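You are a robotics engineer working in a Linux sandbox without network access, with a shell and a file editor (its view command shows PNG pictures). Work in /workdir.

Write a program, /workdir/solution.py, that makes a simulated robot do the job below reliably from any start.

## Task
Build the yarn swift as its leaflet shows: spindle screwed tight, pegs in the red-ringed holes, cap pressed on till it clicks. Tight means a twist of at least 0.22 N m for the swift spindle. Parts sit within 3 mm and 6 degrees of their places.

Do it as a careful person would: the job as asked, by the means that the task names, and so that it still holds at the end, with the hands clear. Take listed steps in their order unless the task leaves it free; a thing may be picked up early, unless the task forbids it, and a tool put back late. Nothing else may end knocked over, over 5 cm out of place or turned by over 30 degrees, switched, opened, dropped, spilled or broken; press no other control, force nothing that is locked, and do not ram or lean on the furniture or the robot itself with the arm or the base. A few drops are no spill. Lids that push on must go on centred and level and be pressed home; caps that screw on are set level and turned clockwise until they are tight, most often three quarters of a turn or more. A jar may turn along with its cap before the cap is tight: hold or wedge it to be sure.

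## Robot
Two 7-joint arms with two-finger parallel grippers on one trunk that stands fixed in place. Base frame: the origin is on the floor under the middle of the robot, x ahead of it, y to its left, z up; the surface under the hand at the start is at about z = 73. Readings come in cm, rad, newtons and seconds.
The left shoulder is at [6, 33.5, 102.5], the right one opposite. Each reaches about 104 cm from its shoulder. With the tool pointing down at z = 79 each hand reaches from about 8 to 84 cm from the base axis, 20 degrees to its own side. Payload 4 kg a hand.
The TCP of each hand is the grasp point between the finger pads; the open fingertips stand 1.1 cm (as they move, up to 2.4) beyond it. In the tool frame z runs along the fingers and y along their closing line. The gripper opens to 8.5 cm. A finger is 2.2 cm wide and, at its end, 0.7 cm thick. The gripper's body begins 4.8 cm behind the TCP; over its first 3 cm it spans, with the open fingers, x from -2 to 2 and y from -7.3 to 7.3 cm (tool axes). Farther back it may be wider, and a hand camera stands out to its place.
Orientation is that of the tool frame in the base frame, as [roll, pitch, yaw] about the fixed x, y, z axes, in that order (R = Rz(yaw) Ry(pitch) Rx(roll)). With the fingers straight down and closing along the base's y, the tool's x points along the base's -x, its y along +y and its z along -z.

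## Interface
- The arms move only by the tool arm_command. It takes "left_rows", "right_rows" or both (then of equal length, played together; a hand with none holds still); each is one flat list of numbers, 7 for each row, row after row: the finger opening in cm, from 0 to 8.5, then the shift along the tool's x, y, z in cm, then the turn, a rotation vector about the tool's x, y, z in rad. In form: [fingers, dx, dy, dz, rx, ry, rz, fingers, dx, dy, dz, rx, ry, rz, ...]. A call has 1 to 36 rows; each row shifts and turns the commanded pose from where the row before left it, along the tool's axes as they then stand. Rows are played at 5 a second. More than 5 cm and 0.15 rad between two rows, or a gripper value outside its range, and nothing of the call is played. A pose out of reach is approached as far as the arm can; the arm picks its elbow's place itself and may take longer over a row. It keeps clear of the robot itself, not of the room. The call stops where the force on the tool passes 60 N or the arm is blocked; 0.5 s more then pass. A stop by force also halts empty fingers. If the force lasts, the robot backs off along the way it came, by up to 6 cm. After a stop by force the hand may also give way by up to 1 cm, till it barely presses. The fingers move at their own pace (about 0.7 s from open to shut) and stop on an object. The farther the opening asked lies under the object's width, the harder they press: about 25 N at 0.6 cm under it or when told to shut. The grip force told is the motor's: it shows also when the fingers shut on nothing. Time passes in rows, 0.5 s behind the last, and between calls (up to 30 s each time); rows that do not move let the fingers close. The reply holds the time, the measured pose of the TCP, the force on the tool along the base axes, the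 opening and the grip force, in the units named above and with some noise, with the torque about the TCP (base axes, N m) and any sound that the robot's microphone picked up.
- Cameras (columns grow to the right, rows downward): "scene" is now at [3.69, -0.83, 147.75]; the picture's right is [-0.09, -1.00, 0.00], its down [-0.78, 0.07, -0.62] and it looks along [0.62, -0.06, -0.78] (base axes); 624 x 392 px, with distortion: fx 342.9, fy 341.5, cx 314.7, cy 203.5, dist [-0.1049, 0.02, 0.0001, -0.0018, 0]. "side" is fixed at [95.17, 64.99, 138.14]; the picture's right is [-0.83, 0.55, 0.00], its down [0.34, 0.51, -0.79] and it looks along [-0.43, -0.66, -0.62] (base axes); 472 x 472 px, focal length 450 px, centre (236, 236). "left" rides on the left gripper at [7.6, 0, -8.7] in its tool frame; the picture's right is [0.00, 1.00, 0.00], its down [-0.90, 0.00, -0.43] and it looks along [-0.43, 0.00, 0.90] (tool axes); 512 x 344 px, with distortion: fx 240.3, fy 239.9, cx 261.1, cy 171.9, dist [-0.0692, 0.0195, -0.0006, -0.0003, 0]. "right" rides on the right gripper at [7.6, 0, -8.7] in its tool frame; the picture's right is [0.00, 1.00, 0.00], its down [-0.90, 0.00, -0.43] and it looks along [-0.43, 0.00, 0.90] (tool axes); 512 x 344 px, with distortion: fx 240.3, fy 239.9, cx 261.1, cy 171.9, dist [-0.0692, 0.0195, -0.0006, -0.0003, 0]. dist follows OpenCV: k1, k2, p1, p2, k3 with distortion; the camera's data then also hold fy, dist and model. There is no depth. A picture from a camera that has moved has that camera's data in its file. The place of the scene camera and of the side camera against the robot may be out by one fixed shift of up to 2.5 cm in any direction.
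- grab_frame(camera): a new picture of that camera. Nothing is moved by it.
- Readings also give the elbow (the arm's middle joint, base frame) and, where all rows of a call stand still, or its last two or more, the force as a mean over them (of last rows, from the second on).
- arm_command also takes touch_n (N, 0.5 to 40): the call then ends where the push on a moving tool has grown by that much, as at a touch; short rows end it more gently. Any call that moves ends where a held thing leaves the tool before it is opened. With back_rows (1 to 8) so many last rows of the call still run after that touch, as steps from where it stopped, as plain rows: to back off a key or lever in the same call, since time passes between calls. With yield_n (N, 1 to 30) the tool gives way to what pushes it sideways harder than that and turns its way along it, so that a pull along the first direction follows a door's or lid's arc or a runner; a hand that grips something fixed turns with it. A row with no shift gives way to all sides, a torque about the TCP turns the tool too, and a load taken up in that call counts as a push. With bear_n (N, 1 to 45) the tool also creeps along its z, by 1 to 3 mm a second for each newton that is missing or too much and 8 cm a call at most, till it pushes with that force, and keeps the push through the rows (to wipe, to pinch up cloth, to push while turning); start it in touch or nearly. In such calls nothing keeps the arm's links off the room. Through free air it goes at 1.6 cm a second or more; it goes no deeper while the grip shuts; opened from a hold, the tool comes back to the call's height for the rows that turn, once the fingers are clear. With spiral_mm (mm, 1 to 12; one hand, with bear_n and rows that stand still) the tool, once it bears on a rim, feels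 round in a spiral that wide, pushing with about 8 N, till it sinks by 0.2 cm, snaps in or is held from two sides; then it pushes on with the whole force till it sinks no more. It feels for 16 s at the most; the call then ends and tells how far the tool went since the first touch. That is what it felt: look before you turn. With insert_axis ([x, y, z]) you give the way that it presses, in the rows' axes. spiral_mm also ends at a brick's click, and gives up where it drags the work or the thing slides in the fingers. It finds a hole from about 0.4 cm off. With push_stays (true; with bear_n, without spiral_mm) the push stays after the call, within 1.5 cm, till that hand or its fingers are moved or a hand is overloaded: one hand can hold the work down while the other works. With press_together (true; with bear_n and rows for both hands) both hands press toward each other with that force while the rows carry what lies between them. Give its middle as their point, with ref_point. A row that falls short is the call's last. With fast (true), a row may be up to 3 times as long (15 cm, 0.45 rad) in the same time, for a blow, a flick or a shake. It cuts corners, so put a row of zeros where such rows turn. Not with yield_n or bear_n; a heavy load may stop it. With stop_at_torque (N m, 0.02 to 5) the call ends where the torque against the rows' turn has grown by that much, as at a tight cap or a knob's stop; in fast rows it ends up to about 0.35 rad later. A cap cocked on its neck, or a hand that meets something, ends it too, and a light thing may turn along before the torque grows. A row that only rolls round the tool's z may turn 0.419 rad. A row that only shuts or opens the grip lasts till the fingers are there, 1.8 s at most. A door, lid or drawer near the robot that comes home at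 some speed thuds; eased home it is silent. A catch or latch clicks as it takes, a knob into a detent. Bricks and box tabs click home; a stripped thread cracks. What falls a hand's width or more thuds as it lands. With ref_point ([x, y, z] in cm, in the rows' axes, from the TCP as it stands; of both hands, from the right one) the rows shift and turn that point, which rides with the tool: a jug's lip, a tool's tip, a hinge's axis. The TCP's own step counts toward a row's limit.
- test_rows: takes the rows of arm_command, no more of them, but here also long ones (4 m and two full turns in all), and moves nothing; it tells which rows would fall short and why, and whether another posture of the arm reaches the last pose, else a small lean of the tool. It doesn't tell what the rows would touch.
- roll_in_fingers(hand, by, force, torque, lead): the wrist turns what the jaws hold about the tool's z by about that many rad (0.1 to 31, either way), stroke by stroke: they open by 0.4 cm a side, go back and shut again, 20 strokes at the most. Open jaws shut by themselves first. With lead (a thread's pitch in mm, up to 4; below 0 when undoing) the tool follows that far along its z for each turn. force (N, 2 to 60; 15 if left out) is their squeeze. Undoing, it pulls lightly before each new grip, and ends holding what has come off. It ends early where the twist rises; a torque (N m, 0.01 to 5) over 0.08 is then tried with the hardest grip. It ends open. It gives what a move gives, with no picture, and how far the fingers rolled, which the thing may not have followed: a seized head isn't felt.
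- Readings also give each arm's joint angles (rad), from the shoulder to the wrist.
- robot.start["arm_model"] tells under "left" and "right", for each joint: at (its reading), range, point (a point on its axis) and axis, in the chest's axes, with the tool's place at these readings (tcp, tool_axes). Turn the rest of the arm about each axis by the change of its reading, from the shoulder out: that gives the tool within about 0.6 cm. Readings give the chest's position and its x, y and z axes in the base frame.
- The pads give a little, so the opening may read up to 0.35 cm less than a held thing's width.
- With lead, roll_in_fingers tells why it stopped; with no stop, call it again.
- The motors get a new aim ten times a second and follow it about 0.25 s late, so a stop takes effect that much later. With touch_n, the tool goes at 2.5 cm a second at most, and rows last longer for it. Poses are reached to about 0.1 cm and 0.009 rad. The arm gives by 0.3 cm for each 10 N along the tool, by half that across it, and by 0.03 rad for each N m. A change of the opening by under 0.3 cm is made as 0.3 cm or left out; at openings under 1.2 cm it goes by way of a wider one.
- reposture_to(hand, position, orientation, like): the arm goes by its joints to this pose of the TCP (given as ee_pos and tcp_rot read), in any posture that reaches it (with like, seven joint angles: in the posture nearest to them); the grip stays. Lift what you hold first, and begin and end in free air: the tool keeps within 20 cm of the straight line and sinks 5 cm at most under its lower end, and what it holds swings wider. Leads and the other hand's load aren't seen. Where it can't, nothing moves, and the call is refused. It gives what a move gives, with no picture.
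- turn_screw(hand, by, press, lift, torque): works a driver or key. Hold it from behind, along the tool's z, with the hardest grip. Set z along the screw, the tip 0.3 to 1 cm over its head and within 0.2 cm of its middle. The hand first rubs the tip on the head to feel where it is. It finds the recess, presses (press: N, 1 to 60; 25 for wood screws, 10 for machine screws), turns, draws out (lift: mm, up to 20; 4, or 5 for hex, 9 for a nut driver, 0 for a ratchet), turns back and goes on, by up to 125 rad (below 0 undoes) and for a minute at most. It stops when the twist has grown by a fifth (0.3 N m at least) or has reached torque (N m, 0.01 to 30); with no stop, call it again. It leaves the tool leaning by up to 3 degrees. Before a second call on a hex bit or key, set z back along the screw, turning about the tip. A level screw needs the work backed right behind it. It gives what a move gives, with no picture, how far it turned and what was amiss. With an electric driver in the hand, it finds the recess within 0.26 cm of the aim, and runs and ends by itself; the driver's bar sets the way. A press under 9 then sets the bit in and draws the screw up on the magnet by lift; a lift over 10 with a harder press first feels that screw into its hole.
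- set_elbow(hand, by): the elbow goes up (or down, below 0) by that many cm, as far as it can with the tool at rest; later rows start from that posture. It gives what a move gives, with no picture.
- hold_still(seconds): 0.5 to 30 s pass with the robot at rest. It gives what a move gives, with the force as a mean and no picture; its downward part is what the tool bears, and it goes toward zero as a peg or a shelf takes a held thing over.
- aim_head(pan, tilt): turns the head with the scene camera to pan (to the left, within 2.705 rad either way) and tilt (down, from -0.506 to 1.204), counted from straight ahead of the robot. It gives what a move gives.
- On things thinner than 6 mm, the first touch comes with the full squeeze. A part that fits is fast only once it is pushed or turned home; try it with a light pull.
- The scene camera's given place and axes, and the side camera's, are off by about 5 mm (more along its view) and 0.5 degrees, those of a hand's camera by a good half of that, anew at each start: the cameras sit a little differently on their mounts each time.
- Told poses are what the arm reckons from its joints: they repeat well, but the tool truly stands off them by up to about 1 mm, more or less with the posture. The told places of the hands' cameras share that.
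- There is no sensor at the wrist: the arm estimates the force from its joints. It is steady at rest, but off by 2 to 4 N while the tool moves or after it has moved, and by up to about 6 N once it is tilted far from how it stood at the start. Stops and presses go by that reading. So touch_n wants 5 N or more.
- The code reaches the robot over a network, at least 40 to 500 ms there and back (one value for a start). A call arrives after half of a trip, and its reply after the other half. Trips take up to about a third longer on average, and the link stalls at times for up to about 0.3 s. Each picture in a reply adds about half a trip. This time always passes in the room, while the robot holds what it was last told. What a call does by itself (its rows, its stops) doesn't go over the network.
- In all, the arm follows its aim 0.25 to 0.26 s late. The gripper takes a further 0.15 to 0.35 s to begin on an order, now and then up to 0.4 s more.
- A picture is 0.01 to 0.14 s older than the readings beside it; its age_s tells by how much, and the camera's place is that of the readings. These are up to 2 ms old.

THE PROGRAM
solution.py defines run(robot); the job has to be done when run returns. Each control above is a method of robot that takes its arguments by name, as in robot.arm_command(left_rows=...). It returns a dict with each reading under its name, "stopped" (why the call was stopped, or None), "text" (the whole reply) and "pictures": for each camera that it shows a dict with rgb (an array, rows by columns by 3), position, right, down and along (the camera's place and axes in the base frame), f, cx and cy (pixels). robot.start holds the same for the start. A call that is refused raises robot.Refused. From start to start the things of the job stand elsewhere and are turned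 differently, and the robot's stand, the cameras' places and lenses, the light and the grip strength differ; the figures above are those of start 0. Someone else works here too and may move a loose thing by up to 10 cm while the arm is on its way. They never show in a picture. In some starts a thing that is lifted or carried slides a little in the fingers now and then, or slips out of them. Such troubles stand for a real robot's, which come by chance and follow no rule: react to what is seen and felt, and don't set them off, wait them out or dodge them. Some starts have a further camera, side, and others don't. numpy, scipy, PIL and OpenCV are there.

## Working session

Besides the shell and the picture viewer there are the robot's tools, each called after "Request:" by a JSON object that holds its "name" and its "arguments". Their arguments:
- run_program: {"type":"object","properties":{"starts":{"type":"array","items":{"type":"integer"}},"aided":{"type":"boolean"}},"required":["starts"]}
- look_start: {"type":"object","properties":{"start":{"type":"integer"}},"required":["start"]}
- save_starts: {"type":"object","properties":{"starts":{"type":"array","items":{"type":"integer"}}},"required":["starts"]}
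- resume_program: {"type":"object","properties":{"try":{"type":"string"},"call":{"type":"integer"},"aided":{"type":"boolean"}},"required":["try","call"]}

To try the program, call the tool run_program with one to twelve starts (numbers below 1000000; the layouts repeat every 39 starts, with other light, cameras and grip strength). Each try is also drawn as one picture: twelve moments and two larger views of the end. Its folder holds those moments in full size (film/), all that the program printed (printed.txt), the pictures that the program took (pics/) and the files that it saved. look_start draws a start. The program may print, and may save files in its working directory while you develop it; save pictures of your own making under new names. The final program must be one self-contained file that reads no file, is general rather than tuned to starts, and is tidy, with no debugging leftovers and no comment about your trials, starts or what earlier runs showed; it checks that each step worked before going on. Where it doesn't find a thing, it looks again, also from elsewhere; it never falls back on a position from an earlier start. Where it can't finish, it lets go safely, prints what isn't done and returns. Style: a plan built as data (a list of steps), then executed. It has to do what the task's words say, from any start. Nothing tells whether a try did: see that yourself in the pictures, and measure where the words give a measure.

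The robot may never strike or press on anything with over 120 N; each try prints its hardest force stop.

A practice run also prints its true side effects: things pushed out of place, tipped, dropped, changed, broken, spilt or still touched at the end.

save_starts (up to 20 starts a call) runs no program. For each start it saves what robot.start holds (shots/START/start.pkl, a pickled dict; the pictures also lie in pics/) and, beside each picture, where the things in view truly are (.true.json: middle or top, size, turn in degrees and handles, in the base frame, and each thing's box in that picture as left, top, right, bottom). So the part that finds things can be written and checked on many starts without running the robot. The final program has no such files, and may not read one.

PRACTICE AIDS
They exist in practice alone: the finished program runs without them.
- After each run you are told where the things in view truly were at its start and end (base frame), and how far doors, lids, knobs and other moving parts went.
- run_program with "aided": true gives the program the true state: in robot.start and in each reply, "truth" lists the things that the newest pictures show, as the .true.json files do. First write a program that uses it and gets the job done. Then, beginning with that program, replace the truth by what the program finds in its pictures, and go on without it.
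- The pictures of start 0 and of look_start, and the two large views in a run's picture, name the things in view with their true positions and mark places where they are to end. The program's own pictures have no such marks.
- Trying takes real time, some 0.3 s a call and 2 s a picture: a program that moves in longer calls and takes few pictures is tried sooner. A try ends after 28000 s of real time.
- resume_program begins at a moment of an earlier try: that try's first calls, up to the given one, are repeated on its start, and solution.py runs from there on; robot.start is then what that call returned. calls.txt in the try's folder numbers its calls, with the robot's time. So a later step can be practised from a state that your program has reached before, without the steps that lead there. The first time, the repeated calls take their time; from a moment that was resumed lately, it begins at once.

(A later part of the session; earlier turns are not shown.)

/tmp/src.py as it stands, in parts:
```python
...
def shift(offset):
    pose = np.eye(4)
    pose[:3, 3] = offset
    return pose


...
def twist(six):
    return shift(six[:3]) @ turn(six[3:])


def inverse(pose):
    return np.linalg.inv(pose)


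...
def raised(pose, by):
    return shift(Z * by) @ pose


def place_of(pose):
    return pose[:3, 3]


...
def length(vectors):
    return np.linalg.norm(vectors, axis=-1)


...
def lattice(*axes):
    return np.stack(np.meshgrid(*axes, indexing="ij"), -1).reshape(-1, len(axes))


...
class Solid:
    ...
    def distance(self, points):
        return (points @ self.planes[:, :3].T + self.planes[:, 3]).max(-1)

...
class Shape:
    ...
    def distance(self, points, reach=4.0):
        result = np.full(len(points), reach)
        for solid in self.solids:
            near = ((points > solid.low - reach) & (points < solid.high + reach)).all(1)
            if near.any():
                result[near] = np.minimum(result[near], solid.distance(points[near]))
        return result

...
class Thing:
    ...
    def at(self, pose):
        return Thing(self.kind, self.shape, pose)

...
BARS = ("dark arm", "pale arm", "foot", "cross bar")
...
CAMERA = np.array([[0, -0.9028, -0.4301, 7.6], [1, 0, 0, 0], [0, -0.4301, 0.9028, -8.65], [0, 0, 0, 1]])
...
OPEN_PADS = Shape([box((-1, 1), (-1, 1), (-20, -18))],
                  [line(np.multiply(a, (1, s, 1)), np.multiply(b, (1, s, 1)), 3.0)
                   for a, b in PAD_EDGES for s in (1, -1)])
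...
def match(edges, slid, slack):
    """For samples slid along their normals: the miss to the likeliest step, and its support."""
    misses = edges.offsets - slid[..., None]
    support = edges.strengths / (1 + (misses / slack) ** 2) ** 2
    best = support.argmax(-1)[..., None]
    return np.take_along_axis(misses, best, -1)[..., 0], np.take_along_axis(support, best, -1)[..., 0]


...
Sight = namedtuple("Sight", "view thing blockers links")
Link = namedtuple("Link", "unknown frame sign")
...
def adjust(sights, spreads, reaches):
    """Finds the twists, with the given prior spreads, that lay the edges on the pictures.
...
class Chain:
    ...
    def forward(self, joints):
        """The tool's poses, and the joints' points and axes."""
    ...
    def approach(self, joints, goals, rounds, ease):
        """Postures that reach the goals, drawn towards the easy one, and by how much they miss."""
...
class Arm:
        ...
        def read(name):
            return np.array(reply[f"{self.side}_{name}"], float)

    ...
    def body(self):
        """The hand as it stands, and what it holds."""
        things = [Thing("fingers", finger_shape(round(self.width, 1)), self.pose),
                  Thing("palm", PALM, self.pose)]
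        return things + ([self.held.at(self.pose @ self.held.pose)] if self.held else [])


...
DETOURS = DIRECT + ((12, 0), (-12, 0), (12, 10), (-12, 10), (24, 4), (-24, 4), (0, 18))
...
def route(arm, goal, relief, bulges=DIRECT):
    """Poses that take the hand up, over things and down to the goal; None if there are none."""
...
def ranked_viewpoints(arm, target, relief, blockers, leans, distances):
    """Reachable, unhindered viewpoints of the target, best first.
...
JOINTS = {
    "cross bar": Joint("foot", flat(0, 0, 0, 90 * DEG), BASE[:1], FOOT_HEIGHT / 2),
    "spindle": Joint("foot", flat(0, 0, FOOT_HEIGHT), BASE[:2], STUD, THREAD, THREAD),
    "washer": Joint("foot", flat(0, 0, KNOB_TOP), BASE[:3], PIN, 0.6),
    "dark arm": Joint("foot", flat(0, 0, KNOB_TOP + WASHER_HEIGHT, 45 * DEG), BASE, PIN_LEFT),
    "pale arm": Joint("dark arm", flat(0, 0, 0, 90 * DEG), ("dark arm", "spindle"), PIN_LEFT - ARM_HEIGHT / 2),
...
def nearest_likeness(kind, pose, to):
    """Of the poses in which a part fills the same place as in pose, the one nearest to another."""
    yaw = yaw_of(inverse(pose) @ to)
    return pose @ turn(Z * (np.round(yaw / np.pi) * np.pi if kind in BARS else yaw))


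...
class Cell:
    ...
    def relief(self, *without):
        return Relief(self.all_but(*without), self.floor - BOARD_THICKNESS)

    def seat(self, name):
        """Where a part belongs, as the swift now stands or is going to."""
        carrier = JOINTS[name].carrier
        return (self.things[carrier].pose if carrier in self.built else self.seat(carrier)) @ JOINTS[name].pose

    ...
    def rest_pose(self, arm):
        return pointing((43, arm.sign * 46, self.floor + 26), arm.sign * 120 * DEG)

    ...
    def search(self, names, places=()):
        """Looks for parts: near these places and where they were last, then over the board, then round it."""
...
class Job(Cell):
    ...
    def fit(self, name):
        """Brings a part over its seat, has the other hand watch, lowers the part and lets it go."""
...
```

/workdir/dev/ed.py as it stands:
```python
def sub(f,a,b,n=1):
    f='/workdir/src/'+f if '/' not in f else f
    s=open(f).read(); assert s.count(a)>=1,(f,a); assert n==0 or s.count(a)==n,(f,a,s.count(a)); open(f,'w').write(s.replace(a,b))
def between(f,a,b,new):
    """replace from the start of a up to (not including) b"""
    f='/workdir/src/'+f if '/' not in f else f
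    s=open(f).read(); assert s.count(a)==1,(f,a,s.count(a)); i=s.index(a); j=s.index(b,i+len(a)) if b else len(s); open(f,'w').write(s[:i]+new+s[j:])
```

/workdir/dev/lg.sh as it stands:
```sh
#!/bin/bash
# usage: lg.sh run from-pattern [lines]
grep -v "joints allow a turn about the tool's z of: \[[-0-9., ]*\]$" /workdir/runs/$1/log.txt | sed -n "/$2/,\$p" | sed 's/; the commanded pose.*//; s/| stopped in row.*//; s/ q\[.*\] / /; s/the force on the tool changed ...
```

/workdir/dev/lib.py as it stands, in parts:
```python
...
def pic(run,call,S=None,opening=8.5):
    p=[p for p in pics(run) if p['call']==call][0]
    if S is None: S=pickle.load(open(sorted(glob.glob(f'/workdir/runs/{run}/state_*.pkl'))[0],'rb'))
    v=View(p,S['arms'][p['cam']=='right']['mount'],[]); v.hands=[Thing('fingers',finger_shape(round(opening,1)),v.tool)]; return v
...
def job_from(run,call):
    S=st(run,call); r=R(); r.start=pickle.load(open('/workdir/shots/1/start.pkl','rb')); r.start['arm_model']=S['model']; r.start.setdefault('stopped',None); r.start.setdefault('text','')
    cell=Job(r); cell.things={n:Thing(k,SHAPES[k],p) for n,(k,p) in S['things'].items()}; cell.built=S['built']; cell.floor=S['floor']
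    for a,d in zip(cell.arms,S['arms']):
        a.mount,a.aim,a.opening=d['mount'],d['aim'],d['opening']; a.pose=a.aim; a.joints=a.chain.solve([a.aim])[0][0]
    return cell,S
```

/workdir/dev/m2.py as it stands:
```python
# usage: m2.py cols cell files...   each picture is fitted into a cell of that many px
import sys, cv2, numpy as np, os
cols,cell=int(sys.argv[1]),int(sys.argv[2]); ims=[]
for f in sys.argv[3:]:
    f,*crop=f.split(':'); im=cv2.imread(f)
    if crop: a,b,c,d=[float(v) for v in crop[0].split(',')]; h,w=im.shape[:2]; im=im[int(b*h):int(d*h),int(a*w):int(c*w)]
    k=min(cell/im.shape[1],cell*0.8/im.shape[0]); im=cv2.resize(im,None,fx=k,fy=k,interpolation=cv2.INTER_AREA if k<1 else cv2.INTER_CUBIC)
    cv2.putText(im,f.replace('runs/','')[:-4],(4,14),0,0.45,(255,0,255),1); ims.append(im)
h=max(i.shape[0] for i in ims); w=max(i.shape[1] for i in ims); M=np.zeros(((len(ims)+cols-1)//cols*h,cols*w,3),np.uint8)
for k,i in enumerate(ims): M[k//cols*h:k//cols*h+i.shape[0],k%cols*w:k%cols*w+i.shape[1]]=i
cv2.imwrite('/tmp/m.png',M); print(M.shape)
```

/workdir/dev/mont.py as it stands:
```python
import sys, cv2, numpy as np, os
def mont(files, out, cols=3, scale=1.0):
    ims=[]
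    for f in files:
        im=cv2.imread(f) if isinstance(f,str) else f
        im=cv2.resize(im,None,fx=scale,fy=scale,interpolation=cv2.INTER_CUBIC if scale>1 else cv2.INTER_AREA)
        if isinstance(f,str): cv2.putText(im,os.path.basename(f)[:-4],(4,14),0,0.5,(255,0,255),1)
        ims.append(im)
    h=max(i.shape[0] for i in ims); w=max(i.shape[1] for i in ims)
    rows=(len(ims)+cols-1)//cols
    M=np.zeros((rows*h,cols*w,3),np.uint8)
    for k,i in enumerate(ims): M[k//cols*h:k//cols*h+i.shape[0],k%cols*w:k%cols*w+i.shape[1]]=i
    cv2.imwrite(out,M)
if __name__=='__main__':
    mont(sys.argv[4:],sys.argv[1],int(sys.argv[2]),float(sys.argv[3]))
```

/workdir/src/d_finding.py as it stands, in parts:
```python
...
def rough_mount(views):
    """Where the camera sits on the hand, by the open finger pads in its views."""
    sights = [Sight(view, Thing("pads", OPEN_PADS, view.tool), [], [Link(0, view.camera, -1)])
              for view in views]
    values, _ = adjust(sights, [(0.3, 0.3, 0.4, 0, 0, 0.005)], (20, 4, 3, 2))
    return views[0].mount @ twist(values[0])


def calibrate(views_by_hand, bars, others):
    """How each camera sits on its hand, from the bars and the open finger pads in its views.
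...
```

```bash
cd /workdir && cat > /tmp/e.py <<'EOF'
exec(open('/workdir/dev/ed.py').read())
between('d_finding.py','def rough_mount(views):','def calibrate(','''def rough_mount(views):
    """Where the camera sits on the hand, by the open finger pads in its views."""
    fits = []
    for offset in lattice((0,), (-0.3, 0, 0.3), (-1.0, -0.5, 0, 0.5, 1.0)):
        for view in views:
            view.mount = CAMERA @ shift(offset)
        sights = [Sight(view, Thing("pads", OPEN_PADS, view.tool), [], [Link(0, view.camera, -1)])
                  for view in views]
        values, scores = adjust(sights, [(0.3, 0.3, 0.4, 0, 0, 0.005)], (20, 4, 3, 2))
        fits.append((scores[:, 0].sum(), views[0].mount @ twist(values[0])))
    return max(fits, key=lambda fit: fit[0])[1]


''')
EOF
python3 /tmp/e.py; OMP_NUM_THREADS=1 python3 dev/calib_test.py | awk '{print}' | cut -c1-170
```

```text
  0 L rough [-0.19 -0.09  0.46  0.    0.   -0.05] 0.93 final [-0.22 -0.08  0.46  0.11  0.19  0.01] 0.93 floor 73.90
  0 R rough [ 0.01 -0.1  -0.01  0.    0.    0.43] 0.89 final [-0.06 -0.1  -0.01  0.    0.29  0.34] 0.89 floor 73.90
  1 L rough [-0.32  0.08 -0.38  0.    0.    0.33] 0.95 final [-0.38  0.11 -0.39  0.16  0.23  0.21] 0.95 floor 73.84
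  1 R rough [-0.08  0.07 -0.7  -0.   -0.   -0.23] 0.94 final [-0.08  0.07 -0.7  -0.   -0.01 -0.26] 0.94 floor 73.84
  2 L rough [-0.23 -0.07  0.39  0.   -0.    0.05] 0.97 final [-0.21 -0.07  0.39  0.   -0.08  0.13] 0.97 floor 73.87
  2 R rough [ 0.01 -0.13  0.35 -0.    0.    0.18] 0.96 final [ 0.04 -0.17  0.36 -0.21 -0.1   0.28] 0.96 floor 73.87
  3 L rough [-0.33 -0.15  0.14 -0.    0.    0.33] 0.93 final [-0.33 -0.18  0.15 -0.19  0.02  0.39] 0.92 floor 73.80
  3 R rough [-0.34  0.09  0.48  0.   -0.   -0.16] 0.91 final [-0.33  0.1   0.48  0.11 -0.04 -0.13] 0.91 floor 73.80
  4 L rough [ 0.09 -0.04  0.58 -0.    0.   -0.26] 0.91 final [ 0.02 -0.07  0.59 -0.17  0.3  -0.4 ] 0.92 floor 73.86
  4 R rough [ 0.15 -0.03  0.08  0.    0.    0.02] 0.89 final [ 0.15 -0.01  0.07  0.1   0.01  0.02] 0.89 floor 73.86
  5 L rough [-0.04 -0.22  0.04  0.    0.    0.22] 0.94 final [-0.05 -0.22  0.04 -0.    0.03  0.2 ] 0.94 floor 73.91
  5 R rough [ 0.23 -0.26 -0.07  0.    0.    0.06] 0.91 final [ 0.21 -0.23 -0.08  0.21  0.08  0.03] 0.92 floor 73.91
  6 L rough [-0.08  0.24 -0.03 -0.    0.    0.17] 0.95 final [-0.05  0.22 -0.03 -0.13 -0.1   0.26] 0.95 floor 73.85
  6 R rough [ 0.09  0.23  0.26 -0.   -0.   -0.28] 0.97 final [ 0.1   0.19  0.27 -0.27 -0.04 -0.23] 0.97 floor 73.85
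  7 L rough [ 0.07  0.01  0.15  0.    0.   -0.03] 0.92 final [ 0.04  0.03  0.15  0.08  0.12 -0.08] 0.92 floor 73.87
  7 R rough [ 0.04  0.09  0.18 -0.    0.    0.44] 0.94 final [-0.09  0.07  0.18 -0.18  0.55  0.19] 0.96 floor 73.87
  8 L rough [-0.16 -0.42 -0.13  0.    0.    0.36] 0.97 final [-0.21 -0.38 -0.14  0.26  0.2   0.27] 0.98 floor 73.88
  8 R rough [-0.14  0.06 -0.05  0.   -0.   -0.04] 0.95 final [-0.1   0.11 -0.06  0.32 -0.19  0.04] 0.95 floor 73.88
  9 L rough [ 0.03  0.01  0.23  0.   -0.   -0.23] 0.96 final [ 0.04  0.01  0.23 -0.02 -0.05 -0.25] 0.96 floor 73.90
  9 R rough [ 0.16 -0.11 -0.05  0.   -0.   -0.06] 0.94 final [ 0.19 -0.05 -0.06  0.35 -0.12 -0.02] 0.95 floor 73.90
 10 L rough [ 0.36  0.23 -0.53  0.    0.    0.14] 0.93 final [ 0.3   0.23 -0.53  0.03  0.29  0.03] 0.94 floor 73.85
 10 R rough [-0.14  0.14 -0.07 -0.    0.   -0.03] 0.96 final [-0.19  0.15 -0.07  0.04  0.21 -0.13] 0.96 floor 73.85
 11 L rough [-0.07  0.4   0.23 -0.    0.   -0.34] 0.97 final [-0.09  0.37  0.23 -0.16  0.08 -0.34] 0.97 floor 73.87
 11 R rough [ 0.03  0.14 -0.55 -0.    0.    0.05] 0.95 final [ 0.01  0.1  -0.54 -0.25  0.07  0.02] 0.95 floor 73.87
 12 L rough [-0.14 -0.02 -0.59  0.   -0.   -0.15] 0.98 final [-0.1  -0.02 -0.59 -0.05 -0.17 -0.1 ] 0.98 floor 73.84
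 12 R rough [-0.2   0.39  0.06  0.   -0.    0.01] 0.96 final [-0.19  0.4   0.06  0.02 -0.06  0.04] 0.96 floor 73.84
 13 L rough [ 0.08 -0.03 -0.17  0.    0.    0.31] 0.93 final [-0.03 -0.01 -0.18  0.18  0.43  0.12] 0.94 floor 73.85
 13 R rough [ 0.09  0.25 -0.42  0.    0.    0.32] 0.93 final [-0.    0.25 -0.42  0.05  0.39  0.16] 0.94 floor 73.85
 14 L rough [ 0.23  0.08  0.31 -0.    0.   -0.09] 0.94 final [ 0.2   0.08  0.31 -0.02  0.12 -0.17] 0.94 floor 73.87
 14 R rough [-0.04  0.02 -0.1   0.    0.    0.  ] 0.92 final [-0.12  0.01 -0.1  -0.09  0.29 -0.18] 0.92 floor 73.87
 15 L rough [-0.    0.07  0.24 -0.    0.    0.07] 0.97 final [-0.04  0.06  0.24 -0.09  0.17  0.01] 0.97 floor 73.88
 15 R rough [-0.02  0.14 -0.42  0.    0.    0.04] 0.92 final [-0.02  0.13 -0.42 -0.05  0.    0.02] 0.92 floor 73.88
 16 L rough [0.25 0.4  0.2  0.   0.   0.24] 0.92 final [ 0.19  0.39  0.2  -0.03  0.27  0.16] 0.93 floor 73.87
 16 R rough [-0.07  0.31  0.34 -0.    0.   -0.05] 0.95 final [-0.14  0.31  0.34 -0.03  0.34 -0.17] 0.95 floor 73.87
 17 L rough [ 0.1   0.1   0.43  0.   -0.   -0.4 ] 0.92 final [ 0.11  0.11  0.43  0.04 -0.04 -0.39] 0.92 floor 73.85
 17 R rough [-0.11 -0.05 -0.09  0.    0.    0.16] 0.94 final [-0.15  0.01 -0.1   0.33  0.15  0.09] 0.95 floor 73.85
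 18 L rough [ 0.15 -0.05 -0.07  0.    0.   -0.05] 0.92 final [ 0.14 -0.06 -0.07 -0.11  0.02 -0.04] 0.92 floor 73.85
 18 R rough [ 0.06  0.44 -0.02 -0.    0.   -0.06] 0.95 final [ 0.03  0.38 -0.01 -0.37  0.13 -0.1 ] 0.95 floor 73.85
 19 L rough [-0.15 -0.02  0.63  0.    0.    0.09] 0.95 final [-0.15 -0.01  0.63  0.07  0.03  0.14] 0.95 floor 73.83
 19 R rough [ 0.09  0.23  0.31 -0.   -0.   -0.33] 0.92 final [ 0.15  0.2   0.32 -0.21 -0.24 -0.18] 0.92 floor 73.83
 20 L rough [ 0.    0.16  0.12 -0.   -0.   -0.52] 0.93 final [ 0.08  0.13  0.13 -0.2  -0.34 -0.37] 0.94 floor 73.85
 20 R rough [0.05 0.09 0.67 0.   0.   0.34] 0.93 final [ 0.06  0.1   0.67  0.03 -0.02  0.4 ] 0.93 floor 73.85
 21 L rough [0.03 0.16 0.4  0.   0.   0.23] 0.89 final [-0.02  0.21  0.39  0.35  0.21  0.15] 0.91 floor 73.84
 21 R rough [-0.24 -0.27 -0.27 -0.    0.    0.05] 0.95 final [-0.28 -0.27 -0.27  0.01  0.16  0.02] 0.95 floor 73.84
 22 L rough [ 0.19  0.16  0.09 -0.    0.    0.14] 0.97 final [ 0.17  0.15  0.09 -0.04  0.09  0.14] 0.97 floor 73.85
 22 R rough [ 0.27  0.15  0.05 -0.   -0.   -0.27] 0.95 final [ 0.31  0.14  0.06 -0.04 -0.16 -0.18] 0.95 floor 73.85
 23 L rough [ 0.09 -0.01  0.53  0.    0.    0.25] 0.88 final [-0.07 -0.02  0.52 -0.02  0.63 -0.1 ] 0.91 floor 73.90
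 23 R rough [-0.22  0.02 -0.13  0.    0.    0.07] 0.96 final [-0.27  0.05 -0.14  0.21  0.18 -0.09] 0.97 floor 73.90
 24 L rough [ 0.38 -0.23  0.37  0.    0.    0.22] 0.96 final [ 0.33 -0.21  0.36  0.12  0.24  0.1 ] 0.97 floor 73.87
 24 R rough [-0.08  0.26 -0.3   0.    0.    0.18] 0.94 final [-0.12  0.26 -0.3   0.    0.13  0.1 ] 0.94 floor 73.87
 25 L rough [ 0.22  0.25  0.37  0.   -0.   -0.08] 0.90 final [ 0.23  0.26  0.37  0.04 -0.08 -0.07] 0.90 floor 73.84
 25 R rough [ 0.14  0.34  0.08  0.   -0.   -0.12] 0.93 final [ 0.15  0.34  0.08  0.03 -0.03 -0.15] 0.93 floor 73.84
 26 L rough [-0.06 -0.09  0.03 -0.    0.    0.02] 0.94 final [-0.16 -0.11  0.03 -0.15  0.37 -0.18] 0.95 floor 73.84
 26 R rough [-0.    0.11  0.41  0.   -0.   -0.15] 0.95 final [ 0.01  0.17  0.4   0.34 -0.04 -0.14] 0.96 floor 73.84
 29 L rough [-0.33  0.03 -0.11  0.   -0.   -0.02] 0.97 final [-0.29  0.03 -0.12  0.02 -0.15  0.05] 0.97 floor 73.89
 29 R rough [-0.13  0.07 -0.34  0.    0.   -0.32] 0.95 final [-0.13  0.1  -0.35  0.16 -0.   -0.29] 0.96 floor 73.89
 30 L rough [-0.09  0.21  0.3  -0.    0.    0.24] 0.96 final [-0.09  0.15  0.31 -0.39  0.03  0.23] 0.97 floor 73.86
 30 R rough [ 0.07  0.02 -0.51 -0.    0.   -0.01] 0.94 final [ 0.02  0.02 -0.51  0.01  0.22 -0.12] 0.95 floor 73.86
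 66 L rough [ 0.04  0.08  0.84  0.    0.   -0.04] 0.94 final [ 0.05  0.42  0.23  0.29 -0.05  0.02] 0.72 floor 73.88
 66 R rough [-0.09 -0.03  0.2  -0.    0.    0.21] 0.95 final [-0.11 -0.06  0.21 -0.26  0.1   0.19] 0.95 floor 73.88
 67 L rough [ 0.18 -0.44 -0.17 -0.    0.    0.27] 0.97 final [ 0.16 -0.46 -0.17 -0.14  0.08  0.26] 0.97 floor 73.83
 67 R rough [ 0.   -0.06 -0.06 -0.    0.    0.1 ] 0.97 final [-0.04 -0.06 -0.06  0.02  0.17  0.02] 0.97 floor 73.83
 70 L rough [-0.02  0.01  0.23  0.    0.    0.08] 0.96 final [-0.05  0.01  0.23  0.01  0.15  0.04] 0.96 floor 73.83
 70 R rough [ 0.08  0.18  0.4   0.   -0.   -0.29] 0.93 final [ 0.11  0.18  0.4   0.02 -0.11 -0.19] 0.93 floor 73.83
 71 L rough [ 0.05  0.3  -0.32 -0.   -0.   -0.34] 0.90 final [ 0.05  0.26 -0.32 -0.26  0.02 -0.34] 0.90 floor 73.89
 71 R rough [ 0.05 -0.02 -0.23  0.    0.    0.01] 0.93 final [-0.02 -0.05 -0.23 -0.14  0.28 -0.09] 0.94 floor 73.89
 72 L rough [ 0.2  -0.24 -0.35  0.    0.   -0.17] 0.94 final [ 0.19 -0.21 -0.36  0.17  0.06 -0.14] 0.94 floor 73.82
 72 R rough [ 0.27  0.29  0.16 -0.   -0.   -0.2 ] 0.95 final [ 0.31  0.28  0.16 -0.04 -0.16 -0.04] 0.94 floor 73.82
 73 L rough [-0.02  0.08 -0.61  0.    0.   -0.04] 0.97 final [-0.01  0.08 -0.62 -0.02 -0.04 -0.06] 0.96 floor 73.86
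 73 R rough [ 0.12 -0.01  0.23 -0.    0.    0.03] 0.95 final [ 0.06 -0.04  0.23 -0.14  0.25 -0.12] 0.95 floor 73.86
 74 L rough [ 0.08  0.27 -0.08  0.    0.   -0.14] 0.93 final [ 0.1   0.26 -0.08 -0.06 -0.04 -0.03] 0.92 floor 73.86
 74 R rough [ 0.   -0.03 -0.05 -0.    0.    0.06] 0.94 final [ 0.   -0.07 -0.04 -0.2   0.03  0.11] 0.94 floor 73.86
 75 L rough [0.03 0.1  0.12 0.   0.   0.18] 0.93 final [-0.04  0.09  0.12 -0.07  0.27  0.06] 0.93 floor 73.89
 75 R rough [ 0.11  0.14 -0.67 -0.    0.    0.15] 0.96 final [ 0.12  0.11 -0.66 -0.16 -0.01  0.18] 0.96 floor 73.89
 76 L rough [-0.24  0.21 -0.23 -0.    0.    0.43] 0.97 final [-0.27  0.18 -0.22 -0.18  0.14  0.41] 0.97 floor 73.90
 76 R rough [ 0.2   0.15  0.57 -0.    0.    0.41] 0.94 final [ 0.12  0.12  0.57 -0.14  0.34  0.29] 0.95 floor 73.90
```

```bash
cd /workdir && cat runs/022_start26/printed.txt; dev/lg.sh 022_start26 "^fit spindle" 110
```

```text
spindle (fit): the foot is not where it was
spindle (fit): the foot does not show anywhere
spindle (fit): the foot does not show anywhere
spindle (fit): the foot does not show anywhere
spindle (fit): the foot does not show anywhere
spindle (fit): the foot does not show anywhere
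spindle (fit): the foot does not show anywhere
Not done Step(action='fit', part='spindle')
sim time 493.6 calls 185
fit spindle
set_aside spindle 
pick spindle [left cost 2.9 open 5.2]
  #49 t137.2 l n20  p[71.22, 31.73, 81.98] w5.2 F[-0.9, -0.6, 1.6] M[0.39, -0.36, 0.08] 
locate spindle 
     fit7 locate [-0.307 -0.308  0.    -0.    -0.     0.021] spin:78/122
turns_out_reversed spindle 
     fit8 turns_out_reversed [-0.002 -0.     0.    -0.    -0.    -0.   ] spin:78/122
     fit9 turns_out_reversed [-0.006  0.001  0.    -0.    -0.    -0.002] spin:67/132
  #51 t139.0 l n2  p[70.9, 31.38, 81.15] w5.2 F[-0.5, 0.1, 2.3] M[0.23, -0.14, -0.01]  
  #52 t141.8 l n10 {'touch_n': 8} p[70.94, 31.32, 77.21] w5.24 F[-2.2, 0.6, 4.2] M[0.17, -0.13, -0.03] 
  #53 t143.7 l n1  p[70.91, 31.37, 77.23] w4.11 F[-1.9, -0.3, 3.8] M[0.37, -0.19, 0.11]  
  #54 t145.5 l n5  p[70.99, 31.28, 80.13] w4.11 F[-1.7, 1.1, 0.6] M[0.1, -0.33, 0.07]  
set_down left 
  #55 t148.1 l n9  p[62.75, 22.33, 79.23] w4.11 F[1.1, -0.1, -0.5] M[0.15, 0.06, -0.03] 
  #56 t151.4 l n13 {'touch_n': 6} p[62.8, 22.38, 77.25] w4.11 F[-1.8, 1.4, 3.6] M[0.16, -0.38, 0.09] stopped in row 12: TOUCH
let_go left
  #57 t152.8 l n1  p[62.8, 22.39, 77.26] w5.24 F[-1.9, 1.5, 3.3] M[0.16, -0.39, 0.1]  
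  #58 t154.8 l n6  p[62.71, 22.38, 82.16] w5.24 F[-2.0, 0.4, -0.6] M[0.0, -0.36, 0.08]  
pick spindle [right cost 3.4 open 6.4]
park left
  #59 t160.8 l n24  p[43.08, 46.13, 99.78] w5.24 F[-0.4, -0.8, -0.6] M[0.12, -0.15, -0.01] 
  #60 t164.6 r n15  p[62.64, 21.01, 81.81] w6.43 F[-2.0, 3.4, -0.3] M[-0.25, -0.39, -0.34] 
locate spindle 
     fit10 locate [ 0.247  0.082  0.     0.    -0.     0.006] spin:77/127
turns_out_reversed spindle 
     fit11 turns_out_reversed [ 0.001  0.     0.     0.    -0.     0.   ] spin:77/127
     fit12 turns_out_reversed [ 0.003 -0.005  0.    -0.     0.    -0.002] spin:63/123
  #62 t166.4 r n2  p[62.96, 21.04, 80.69] w6.43 F[-1.4, 2.5, 0.6] M[-0.18, -0.26, -0.33]  
  #63 t169.2 r n10 {'touch_n': 8} p[63.01, 21.04, 76.8] w6.43 F[-2.1, 2.4, -1.7] M[0.03, -0.36, -0.26] 
  #64 t171.3 r n1  p[63.0, 21.05, 76.82] w4.11 F[-1.7, 2.5, -1.3] M[-0.02, -0.33, -0.23]  
  #65 t173.1 r n5  p[62.97, 21.08, 79.79] w4.11 F[-0.6, 1.7, -2.4] M[0.15, -0.22, -0.24]  
  #66 t177.3 r n17  p[60.41, -6.76, 82.01] w4.11 F[0.3, -0.7, 0.3] M[0.28, 0.33, 0.26] 
watch left 
lower right  
compare spindle     
     fit13 compare [-0.068 -0.004 -0.001  0.001  0.003 -0.001] [ 0.198  0.136  0.027 -0.     0.    -0.001] [ 0.008  0.006  0.    -0.     0.     0.003] [-0.    -0.     0.061  0.    -0.    -0.   ] spin:69/112 foot:88/103 cros:143/15
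  #68 t179.7 r n3  p[60.43, -7.01, 80.9] w4.11 F[1.0, 2.6, -0.5] M[-0.22, 0.33, 0.13]  
compare spindle     
     fit14 compare [-0.001  0.008  0.001 -0.     0.017  0.   ] [ 0.013 -0.012  0.035  0.001  0.    -0.   ] [ 0.012  0.012  0.    -0.    -0.     0.003] [0.    0.    0.001 0.    0.    0.   ] spin:94/138 foot:74/91 cros:139/150
  #70 t181.6 r n2  p[60.44, -7.0, 80.91] w4.11 F[0.8, 2.2, -0.8] M[-0.22, 0.29, 0.22]  
  #71 t182.7 r n2  p[60.47, -7.08, 81.02] w4.11 F[0.1, 2.3, -0.7] M[-0.15, 0.27, 0.24]  
  #72 t183.9 r n2  p[60.46, -7.05, 80.83] w4.11 F[-0.6, 1.9, -0.4] M[0.0, 0.2, 0.36]  
  #73 t186.7 r n11 {'touch_n': 6} p[60.44, -7.0, 79.93] w4.11 F[0.5, 0.6, 1.3] M[0.14, 0.37, 0.27] stopped in row 10: TOUCH
  #74 t188.5 r n5 {'touch_n': 12} p[60.45, -7.0, 79.93] w4.11 F[-2.2, -0.2, 10.9] M[0.08, 0.49, 0.29]  
  #75 t190.3 r n5  p[60.37, -7.03, 80.69] w4.11 F[0.2, 0.3, -1.7] M[0.13, 0.33, 0.2]  
lower right  
compare spindle     
     fit15 compare [ 0.223 -0.013  0.43  -0.001  0.042  0.002] [-0.061 -0.68   0.073 -0.001  0.    -0.018] [-0.005  0.     0.     0.     0.     0.009] [-0.    -0.     0.031  0.     0.     0.   ] spin:69/118 foot:7/96 cros:38/141
  SETBACK in compare: the foot is not where it was
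  SETBACK in lower: the foot is not where it was
  SETBACK in fit: the foot is not where it was
recover spindle
  #77 t192.3 l n1  p[43.09, 46.13, 99.77] w6.73 F[-0.1, -0.2, -0.8] M[0.18, -0.05, 0.07]  
  #78 t194.3 r n6  p[60.35, -7.02, 85.74] w4.11 F[0.9, 1.7, -3.0] M[-0.14, 0.16, -0.05]  
search  
watch left   
  #79 t199.7 l n15  p[66.39, 12.67, 88.34] w8.53 F[-0.7, 1.1, 1.1] M[0.13, -0.23, 0.02] 
find_again foot 
locate foot 
     fit16 locate [ 0.415 -0.232  0.009 -0.    -0.    -0.008] [ 0.002 -0.002  0.    -0.    -0.    -0.   ] foot:16/101 cros:49/154
park left
  #81 t205.7 l n15  p[42.96, 45.97, 99.69] w8.53 F[-1.8, -0.8, 1.0] M[0.15, -0.34, 0.03] 
  #82 t206.9 l n1  p[42.95, 45.98, 99.69] w8.53 F[-1.8, -0.9, 1.0] M[0.16, -0.35, 0.08]  
find_again foot 
locate foot 
     fit17 locate [ 0.415 -0.232  0.009 -0.    -0.    -0.008] [ 0.002 -0.002  0.    -0.    -0.    -0.   ] foot:16/101 cros:49/154 foot:0/0 cros:0/0
  #84 t209.7 l n1  p[42.95, 45.99, 99.69] w8.53 F[-1.8, -0.9, 1.1] M[0.17, -0.34, 0.04]  
find_again foot 
locate foot 
     fit18 locate [ 0.415 -0.232  0.009 -0.    -0.    -0.008] [ 0.002 -0.002  0.    -0.    -0.    -0.   ] foot:16/101 cros:49/154 foot:0/0 cros:0/0 foot:0/0 cros:0/0
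  #86 t212.4 l n1  p[42.96, 45.98, 99.69] w8.53 F[-1.8, -0.8, 1.1] M[0.15, -0.34, 0.05]  
find_again foot 
locate foot 
     fit19 locate [ 0.415 -0.232  0.009 -0.    -0.    -0.008] [ 0.002 -0.002  0.    -0.    -0.    -0.   ] foot:16/101 cros:49/154 foot:0/0 cros:0/0 foot:0/0 cros:0/0 foot:0/0 cros:0/0
  #88 t217.5 l n12  p[50.64, 35.2, 101.84] w8.53 F[-2.1, 1.3, -0.2] M[-0.07, -0.27, 0.02] 
find_again foot 
locate foot 
     fit20 locate [ 0.415 -0.232  0.009 -0.    -0.    -0.008] [ 0.001 -0.002  0.    -0.     0.    -0.   ] foot:16/101 cros:50/154 foot:0/0 cros:0/0 foot:0/0 cros:0/0 foot:0/0 cros:0/0 foot:0/2 cros:0/0
  #90 t225.6 l n24  p[50.64, 33.27, 101.81] w8.53 F[-1.7, 0.1, 1.3] M[0.03, -0.3, 0.01] 
find_again foot 
locate foot 
     fit21 locate [ 0.417 -0.229  0.013 -0.    -0.    -0.008] [ 0.001 -0.002  0.    -0.     0.     0.   ] foot:16/102 cros:50/154 foot:0/0 cros:0/0 foot:0/0 cros:0/0 foot:0/0 cros:0/0 foot:0/2 cros:0/0 foot:2/31 cros:0/0
  #92 t229.7 l n1  p[50.64, 33.26, 101.8] w8.53 F[-1.7, 0.1, 1.4] M[0.04, -0.3, 0.02]  
find_again foot 
locate foot 
     fit22 locate [ 0.423 -0.213  0.029  0.     0.    -0.01 ] [ 0.001 -0.002  0.    -0.     0.     0.002] foot:16/102 cros:49/154 foot:0/0 cros:0/0 foot:0/0 cros:0/0 foot:0/0 cros:0/0 foot:0/2 cros:0/0 foot:2/31 cros:0/0 foot:2/31
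  SETBACK in search: the foot does not show anywhere
  SETBACK in recover: the foot does not show anywhere
recover spindle
  #94 t234.8 r n6  p[60.37, -7.07, 90.68] w4.11 F[0.1, 2.3, -3.0] M[-0.22, 0.16, 0.08]  
search  
watch left   
  #95 t239.2 l n15  p[66.36, 12.59, 88.43] w8.53 F[-0.1, 1.6, 0.8] M[0.06, -0.14, 0.01] 
find_again foot 
locate foot 
     fit23 locate [-0.142  0.256 -0.019  0.     0.     0.137] [-0.002 -0.001  0.     0.     0.     0.003] foot:19/131 cros:12/151
park left
  #97 t244.6 l n15  p[42.97, 46.02, 99.86] w8.53 F[-1.0, -1.0, 0.6] M[0.24, -0.22, 0.02] 
  #98 t245.7 l n1  p[42.97, 46.02, 99.85] w8.53 F[-1.0, -1.0, 0.5] M[0.26, -0.24, 0.03]  
find_again foot 
locate foot 
     fit24 locate [-0.142  0.256 -0.019  0.     0.     0.137] [-0.002 -0.001  0.     0.     0.     0.003] foot:19/131 cros:12/151 foot:0/0 cros:0/0
  #100 t248.3 l n1  p[42.97, 46.02, 99.86] w8.53 F[-1.1, -1.0, 0.6] M[0.27, -0.24, 0.04]  
find_again foot 
locate foot 
     fit25 locate [-0.142  0.256 -0.019  0.     0.     0.137] [-0.002 -0.001  0.     0.     0.     0.003] foot:19/131 cros:12/151 foot:0/0 cros:0/0 foot:0/0 cros:0/0
  #102 t251.4 l n1  p[42.97, 46.02, 99.86] w8.53 F[-1.0, -1.0, 0.5] M[0.27, -0.23, 0.02]  
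find_again foot 
locate foot 
```

```bash
cd /workdir && grep -n "q\[" runs/022_start26/log.txt | sed -n 1,22p | cut -c1-200; ls runs/022_start26/*.pkl; python3 dev/m2.py 2 700 runs/022_start26/film/*0[3-4]*; ls runs/022_start26/film
```

```text
4:  #2 t17.3 repostu r n0 {'position': [46.0, -26.0, 106.9]} p[46.02, -26.03, 106.88] w8.53 F[-0.2, 2.3, -0.7] M[-0.41, -0.04, 0.09] q[-0.2, 0.1, -0.6, 1.7, 0.2, 1.2, 2.4] 
5:  #3 t20.3 arm_com l n11  p[46.0, 25.95, 106.96] w8.53 F[-1.1, -1.5, -0.5] M[0.23, -0.26, 0.12] q[0.0, 0.1, -0.3, 1.7, 0.2, 1.2, 2.4] 
6:  #3 t20.3 arm_com r n11  p[46.03, -26.01, 106.88] w8.53 F[0.0, 1.8, -0.9] M[-0.31, -0.04, 0.17] q[-0.2, 0.1, -0.6, 1.7, 0.2, 1.2, 2.4] 
9:  #6 t24.9 arm_com l n13  p[58.47, 15.07, 100.85] w8.53 F[-1.0, -1.0, 2.1] M[0.16, -0.2, 0.07] q[0.3, 0.6, -0.1, 1.1, 0.1, 1.4, 1.4] 
10:  #6 t24.9 arm_com r n13  p[57.79, -28.84, 100.95] w8.53 F[0.6, 0.6, -0.1] M[-0.01, 0.13, 0.16] q[-0.1, 0.6, -0.3, 1.3, 0.2, 1.4, 1.5] 
13:  #9 t29.9 arm_com l n16  p[52.52, 15.07, 98.94] w8.53 F[-0.2, -0.1, 0.4] M[0.27, -0.03, 0.06] q[0.5, 0.4, 0.2, 1.6, -0.1, 1.0, -0.0] 
14:  #9 t29.9 arm_com r n16  p[51.81, -28.93, 98.95] w8.53 F[0.5, 0.6, 0.4] M[-0.17, 0.1, 0.05] q[0.0, 0.3, -0.1, 1.7, -0.0, 1.0, 0.2] 
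17:  #12 t34.4 arm_com l n14  p[54.52, 15.04, 90.85] w8.53 F[-1.5, -0.4, 1.1] M[0.17, -0.27, 0.08] q[0.3, 0.6, -0.0, 1.5, 0.0, 1.1, 1.0] 
18:  #12 t34.4 arm_com r n14  p[53.81, -28.99, 90.86] w8.53 F[-0.3, 0.1, -0.2] M[0.02, -0.03, 0.03] q[-0.1, 0.6, -0.3, 1.6, 0.2, 1.0, 1.2] 
39:  #15 t69.0 arm_com r n12  p[59.24, -13.61, 81.4] w5.64 F[0.5, 0.0, -0.6] M[0.04, 0.22, -0.07] q[0.1, 0.9, -0.5, 1.3, 0.4, 1.0, 1.7] 
44:  #18 t73.5 arm_com r n10 {'touch_n': 8} p[59.44, -13.73, 76.38] w5.61 F[-0.3, -0.2, 0.5] M[-0.05, 0.14, -0.07] q[0.1, 1.0, -0.4, 1.4, 0.5, 0.9, 1.7] 
50:  #21 t80.5 arm_com r n11  p[60.75, -11.19, 78.45] w3.4 F[-0.7, -0.1, -1.3] M[0.1, 0.05, -0.09] q[0.2, 0.9, -0.3, 1.3, 0.3, 1.0, 1.0] 
51:  #22 t83.9 arm_com r n13 {'touch_n': 6} p[60.84, -11.21, 76.43] w3.4 F[0.7, 0.7, 1.3] M[0.15, 0.28, 0.23] q[0.3, 1.0, -0.2, 1.3, 0.3, 0.9, 1.0] stopped in row 13 (right hand): the force on the too
64:  #26 t94.2 arm_com l n22  p[66.29, 9.94, 81.34] w5.64 F[-1.1, -0.9, -0.1] M[0.23, -0.22, -0.02] q[0.6, 1.0, 0.5, 1.0, -0.5, 1.2, -1.1] 
69:  #29 t98.7 arm_com l n10 {'touch_n': 8} p[66.25, 9.91, 76.4] w5.64 F[-1.3, -0.7, 0.8] M[0.18, -0.29, 0.14] q[0.6, 1.1, 0.5, 1.0, -0.5, 1.1, -1.1] 
75:  #32 t106.5 arm_com r n15  p[42.93, -46.05, 99.78] w4.45 F[-0.2, 0.4, 0.5] M[0.05, -0.11, 0.08] q[-0.5, 0.3, -0.2, 1.7, 0.0, 1.2, 1.3] 
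76:  #33 t109.9 arm_com l n13  p[56.52, -7.52, 78.87] w3.4 F[-0.7, 0.8, 0.0] M[-0.06, -0.06, 0.12] q[0.8, 1.1, 0.3, 1.0, -0.3, 1.1, -0.5] 
78:  #34 t114.6 arm_com r n14  p[57.96, -18.99, 77.64] w8.53 F[-1.2, 3.4, -1.7] M[0.02, -0.23, -0.29] q[-0.6, 1.1, -0.7, 1.8, -0.6, 0.4, 2.1] 
95:  #44 t126.2 arm_com l n12 {'touch_n': 6} p[56.56, -7.63, 76.42] w3.4 F[-0.3, 0.0, -0.7] M[0.1, -0.07, 0.14] q[0.8, 1.1, 0.3, 1.0, -0.3, 1.1, -0.5] stopped in row 12 (left hand): the force on the t
111:  #49 t137.2 arm_com l n20  p[71.22, 31.73, 81.98] w5.2 F[-0.9, -0.6, 1.6] M[0.39, -0.36, 0.08] q[0.1, 1.0, 0.5, 1.2, -0.9, 1.1, -1.3] 
119:  #52 t141.8 arm_com l n10 {'touch_n': 8} p[70.94, 31.32, 77.21] w5.24 F[-2.2, 0.6, 4.2] M[0.17, -0.13, -0.03] q[0.1, 1.0, 0.5, 1.2, -0.9, 1.1, -1.3] 
125:  #55 t148.1 arm_com l n9  p[62.75, 22.33, 79.23] w4.11 F[1.1, -0.1, -0.5] M[0.15, 0.06, -0.03] q[0.2, 0.9, 0.4, 1.4, -0.8, 1.1, -1.0] 
runs/022_start26/pics.pkl
runs/022_start26/state_14.pkl
runs/022_start26/state_177.pkl
runs/022_start26/state_25.pkl
runs/022_start26/state_48.pkl
(438, 1400, 3)
00_0s.png
01_30s.png
02_84s.png
03_115s.png
04_137s.png
05_165s.png
06_200s.png
07_239s.png
08_291s.png
09_367s.png
10_439s.png
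11_494s.png
```

```bash
cd /workdir && for r in runs/01[5-8]_* runs/022_*; do awk -v r=$r '/^fit /{part=$0} /^watch/{w=1; next} w&&/^lower/{print r, part} {w=0}' $r/log.txt; done | head -60
```

```text
runs/017_start15 fit spindle
runs/017_start17 fit spindle
runs/017_start19 fit spindle
runs/022_start21 fit washer
runs/022_start26 fit spindle
runs/022_start70 fit peg 3
runs/022_start74 fit spindle
```

```bash
cd /workdir && cat > dev/watch_test.py <<'EOF'
exec(open('/workdir/dev/lib.py').read())
def cases(pattern, failed_only=True):
    for d in sorted(glob.glob('/workdir/runs/'+pattern)):
        if not os.path.exists(d+'/log.txt'): continue
        L=open(d+'/log.txt').read().split('\n'); last={}; name=None; call=None
        for i,l in enumerate(L):
            if l.startswith('=== '): call=int(l.split()[-1])
            if l.startswith('fit '): name=l[4:].strip()
            m=re.match(r'\s+#(\d+) t\S+ \S+ ([lr]) .*p(\[[^\]]*\]) w(\S+) .*?(q\[[^\]]*\])?\s*(stopped.*)?$',l)
            if m:
                s=last.setdefault(m[2],{}); s['p']=eval(m[3]); s['w']=float(m[4])
                q=re.search(r'q(\[[^\]]*\])',l)
                if q: s['q']=eval(q[1])
            if l.startswith('watch') and name and call and L[i-1].lstrip().startswith('#'):
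                nxt=[x for x in L[i+1:i+5] if x.startswith('lower')]
                failed=L[i+1].startswith('lower')
                if nxt and (failed or not failed_only):
                    look=int([re.search(r'#(\d+) look',x)[1] for x in L[i:i+12] if ' look ' in x][0])
                    yield os.path.basename(d),call,name,l.split()[1],{k:dict(v) for k,v in last.items()},look,failed
def setup(run,call,name,side,last,look):
    cell,S=job_from(run,call); helper=cell.arms[side=='right']; arm=helper.other
    v=pic(run,look)
    for a in cell.arms:
        s=last[a.side[0]]; q=np.array(s['q'])
        P=v.tool if a is arm else a.chain.forward(q[None])[0][0]
        if a is helper:
            P[:3,3]=s['p']
            if length(place_of(a.aim)-s['p'])<0.5: P=a.aim
            elif length(place_of(cell.rest_pose(a))-s['p'])<0.5: P=cell.rest_pose(a)
        a.pose=a.aim=P; a.joints=a.chain.approach(q[None],P[None],5,0)[0][0]; a.width=a.opening=min(s['w'],8.5)
    j=JOINTS[name]; part=cell.things.pop(name); goal=raised(cell.seat(name),j.entry+1.4)
    if name in BARS: goal=nearest_likeness(name,goal,arm.pose)
    arm.held=part.at(inverse(arm.pose)@goal); arm.held_name=name
    mouth=place_of(cell.seat(name))+Z*(j.entry+arm.held.shape.low[2]+0.4)
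    return cell,arm,helper,mouth
if __name__=='__main__':
  for pat in sys.argv[1:]:
    for run,call,name,side,last,look,failed in cases(pat):
        cell,arm,helper,mouth=setup(run,call,name,side,last,look)
        blockers=arm.body()[:2]+[t for t in cell.things.values() if t.distance(mouth[None])[0]>2.5]
        helper.opening=8.5; relief=cell.relief()
        tools=list(ranked_viewpoints(helper,mouth,relief,blockers,(32,45,58),(19,23,28,33)))
        ok=[route(helper,t,relief) is not None for t in tools[:40]]
        ok2=[route(helper,t,relief,DETOURS) is not None for t in tools[:6]]
        print(run,name,side,'mouth',mouth.round(1),'holder',arm.joints.round(1),'z',arm.pose[:3,2].round(2),'helper at',place_of(helper.pose).round(0),helper.joints.round(1),len(tools),''.join('.#'[o] for o in ok),''.join('.#'[o] for o in ok2))
EOF
OMP_NUM_THREADS=1 python3 dev/watch_test.py '017*' '022*'
```

```text
017_start15 spindle left mouth [ 61.2 -12.   76.3] holder [0.8 1.2 0.3 0.9 0.4 1.4 1. ] z [ 0.16 -0.69 -0.71] helper at [ 43.  46. 100.] [-0.2  0.2  0.2  1.7 -0.1  1.2  1.4] 3 ... ###
017_start17 spindle right mouth [64.2  0.9 76.2] holder [ 0.8  1.1 -0.2  1.   1.   1.3  1. ] z [ 0.48  0.52 -0.71] helper at [ 64. -14.  80.] [-0.4  1.2 -0.6  1.3 -0.4  0.9  1.9] 2 .. ##
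017_start19 spindle right mouth [62.4 -2.  76.2] holder [ 0.   0.9 -0.4  1.6 -1.   0.5 -1.2] z [ 0.18 -0.68 -0.71] helper at [ 59. -13.  78.] [-0.5  1.2 -0.8  1.7 -0.5  0.3  2. ] 174 ######################################## ######
022_start21 washer right mouth [63.  -9.8 83. ] holder [ 0.5  1.1 -0.2  0.8  0.1  1.2  0.7] z [ 0.04 -0.17 -0.98] helper at [ 53. -10.  82.] [0.8 0.7 0.2 2.2 2.3 0.6 0.1] 70 ........................................ ####..
022_start26 spindle left mouth [60.8 -7.6 76.2] holder [1.  1.1 0.4 1.1 0.4 1.2 1.1] z [ 0.34 -0.62 -0.71] helper at [ 43.  46. 100.] [-0.3  0.2  0.1  1.7 -0.   1.2  1.4] 0  
022_start70 peg 3 left mouth [ 54.  -19.6  81.6] holder [-0.   0.6 -0.5  1.5  0.3  1.1  0.5] z [-0.  0. -1.] helper at [ 72. -12.  92.] [ 0.4  1.   0.1  0.8 -0.6  1.  -2. ] 111 ........................................ ######
022_start74 spindle right mouth [53.3 -3.5 76.3] holder [ 1.   1.2 -0.   0.8  0.7  1.6  0.9] z [ 0.34  0.62 -0.71] helper at [ 43. -46. 100.] [-1.   0.4 -0.9  1.7  0.3  1.2  1.1] 14 ...........### ######
```

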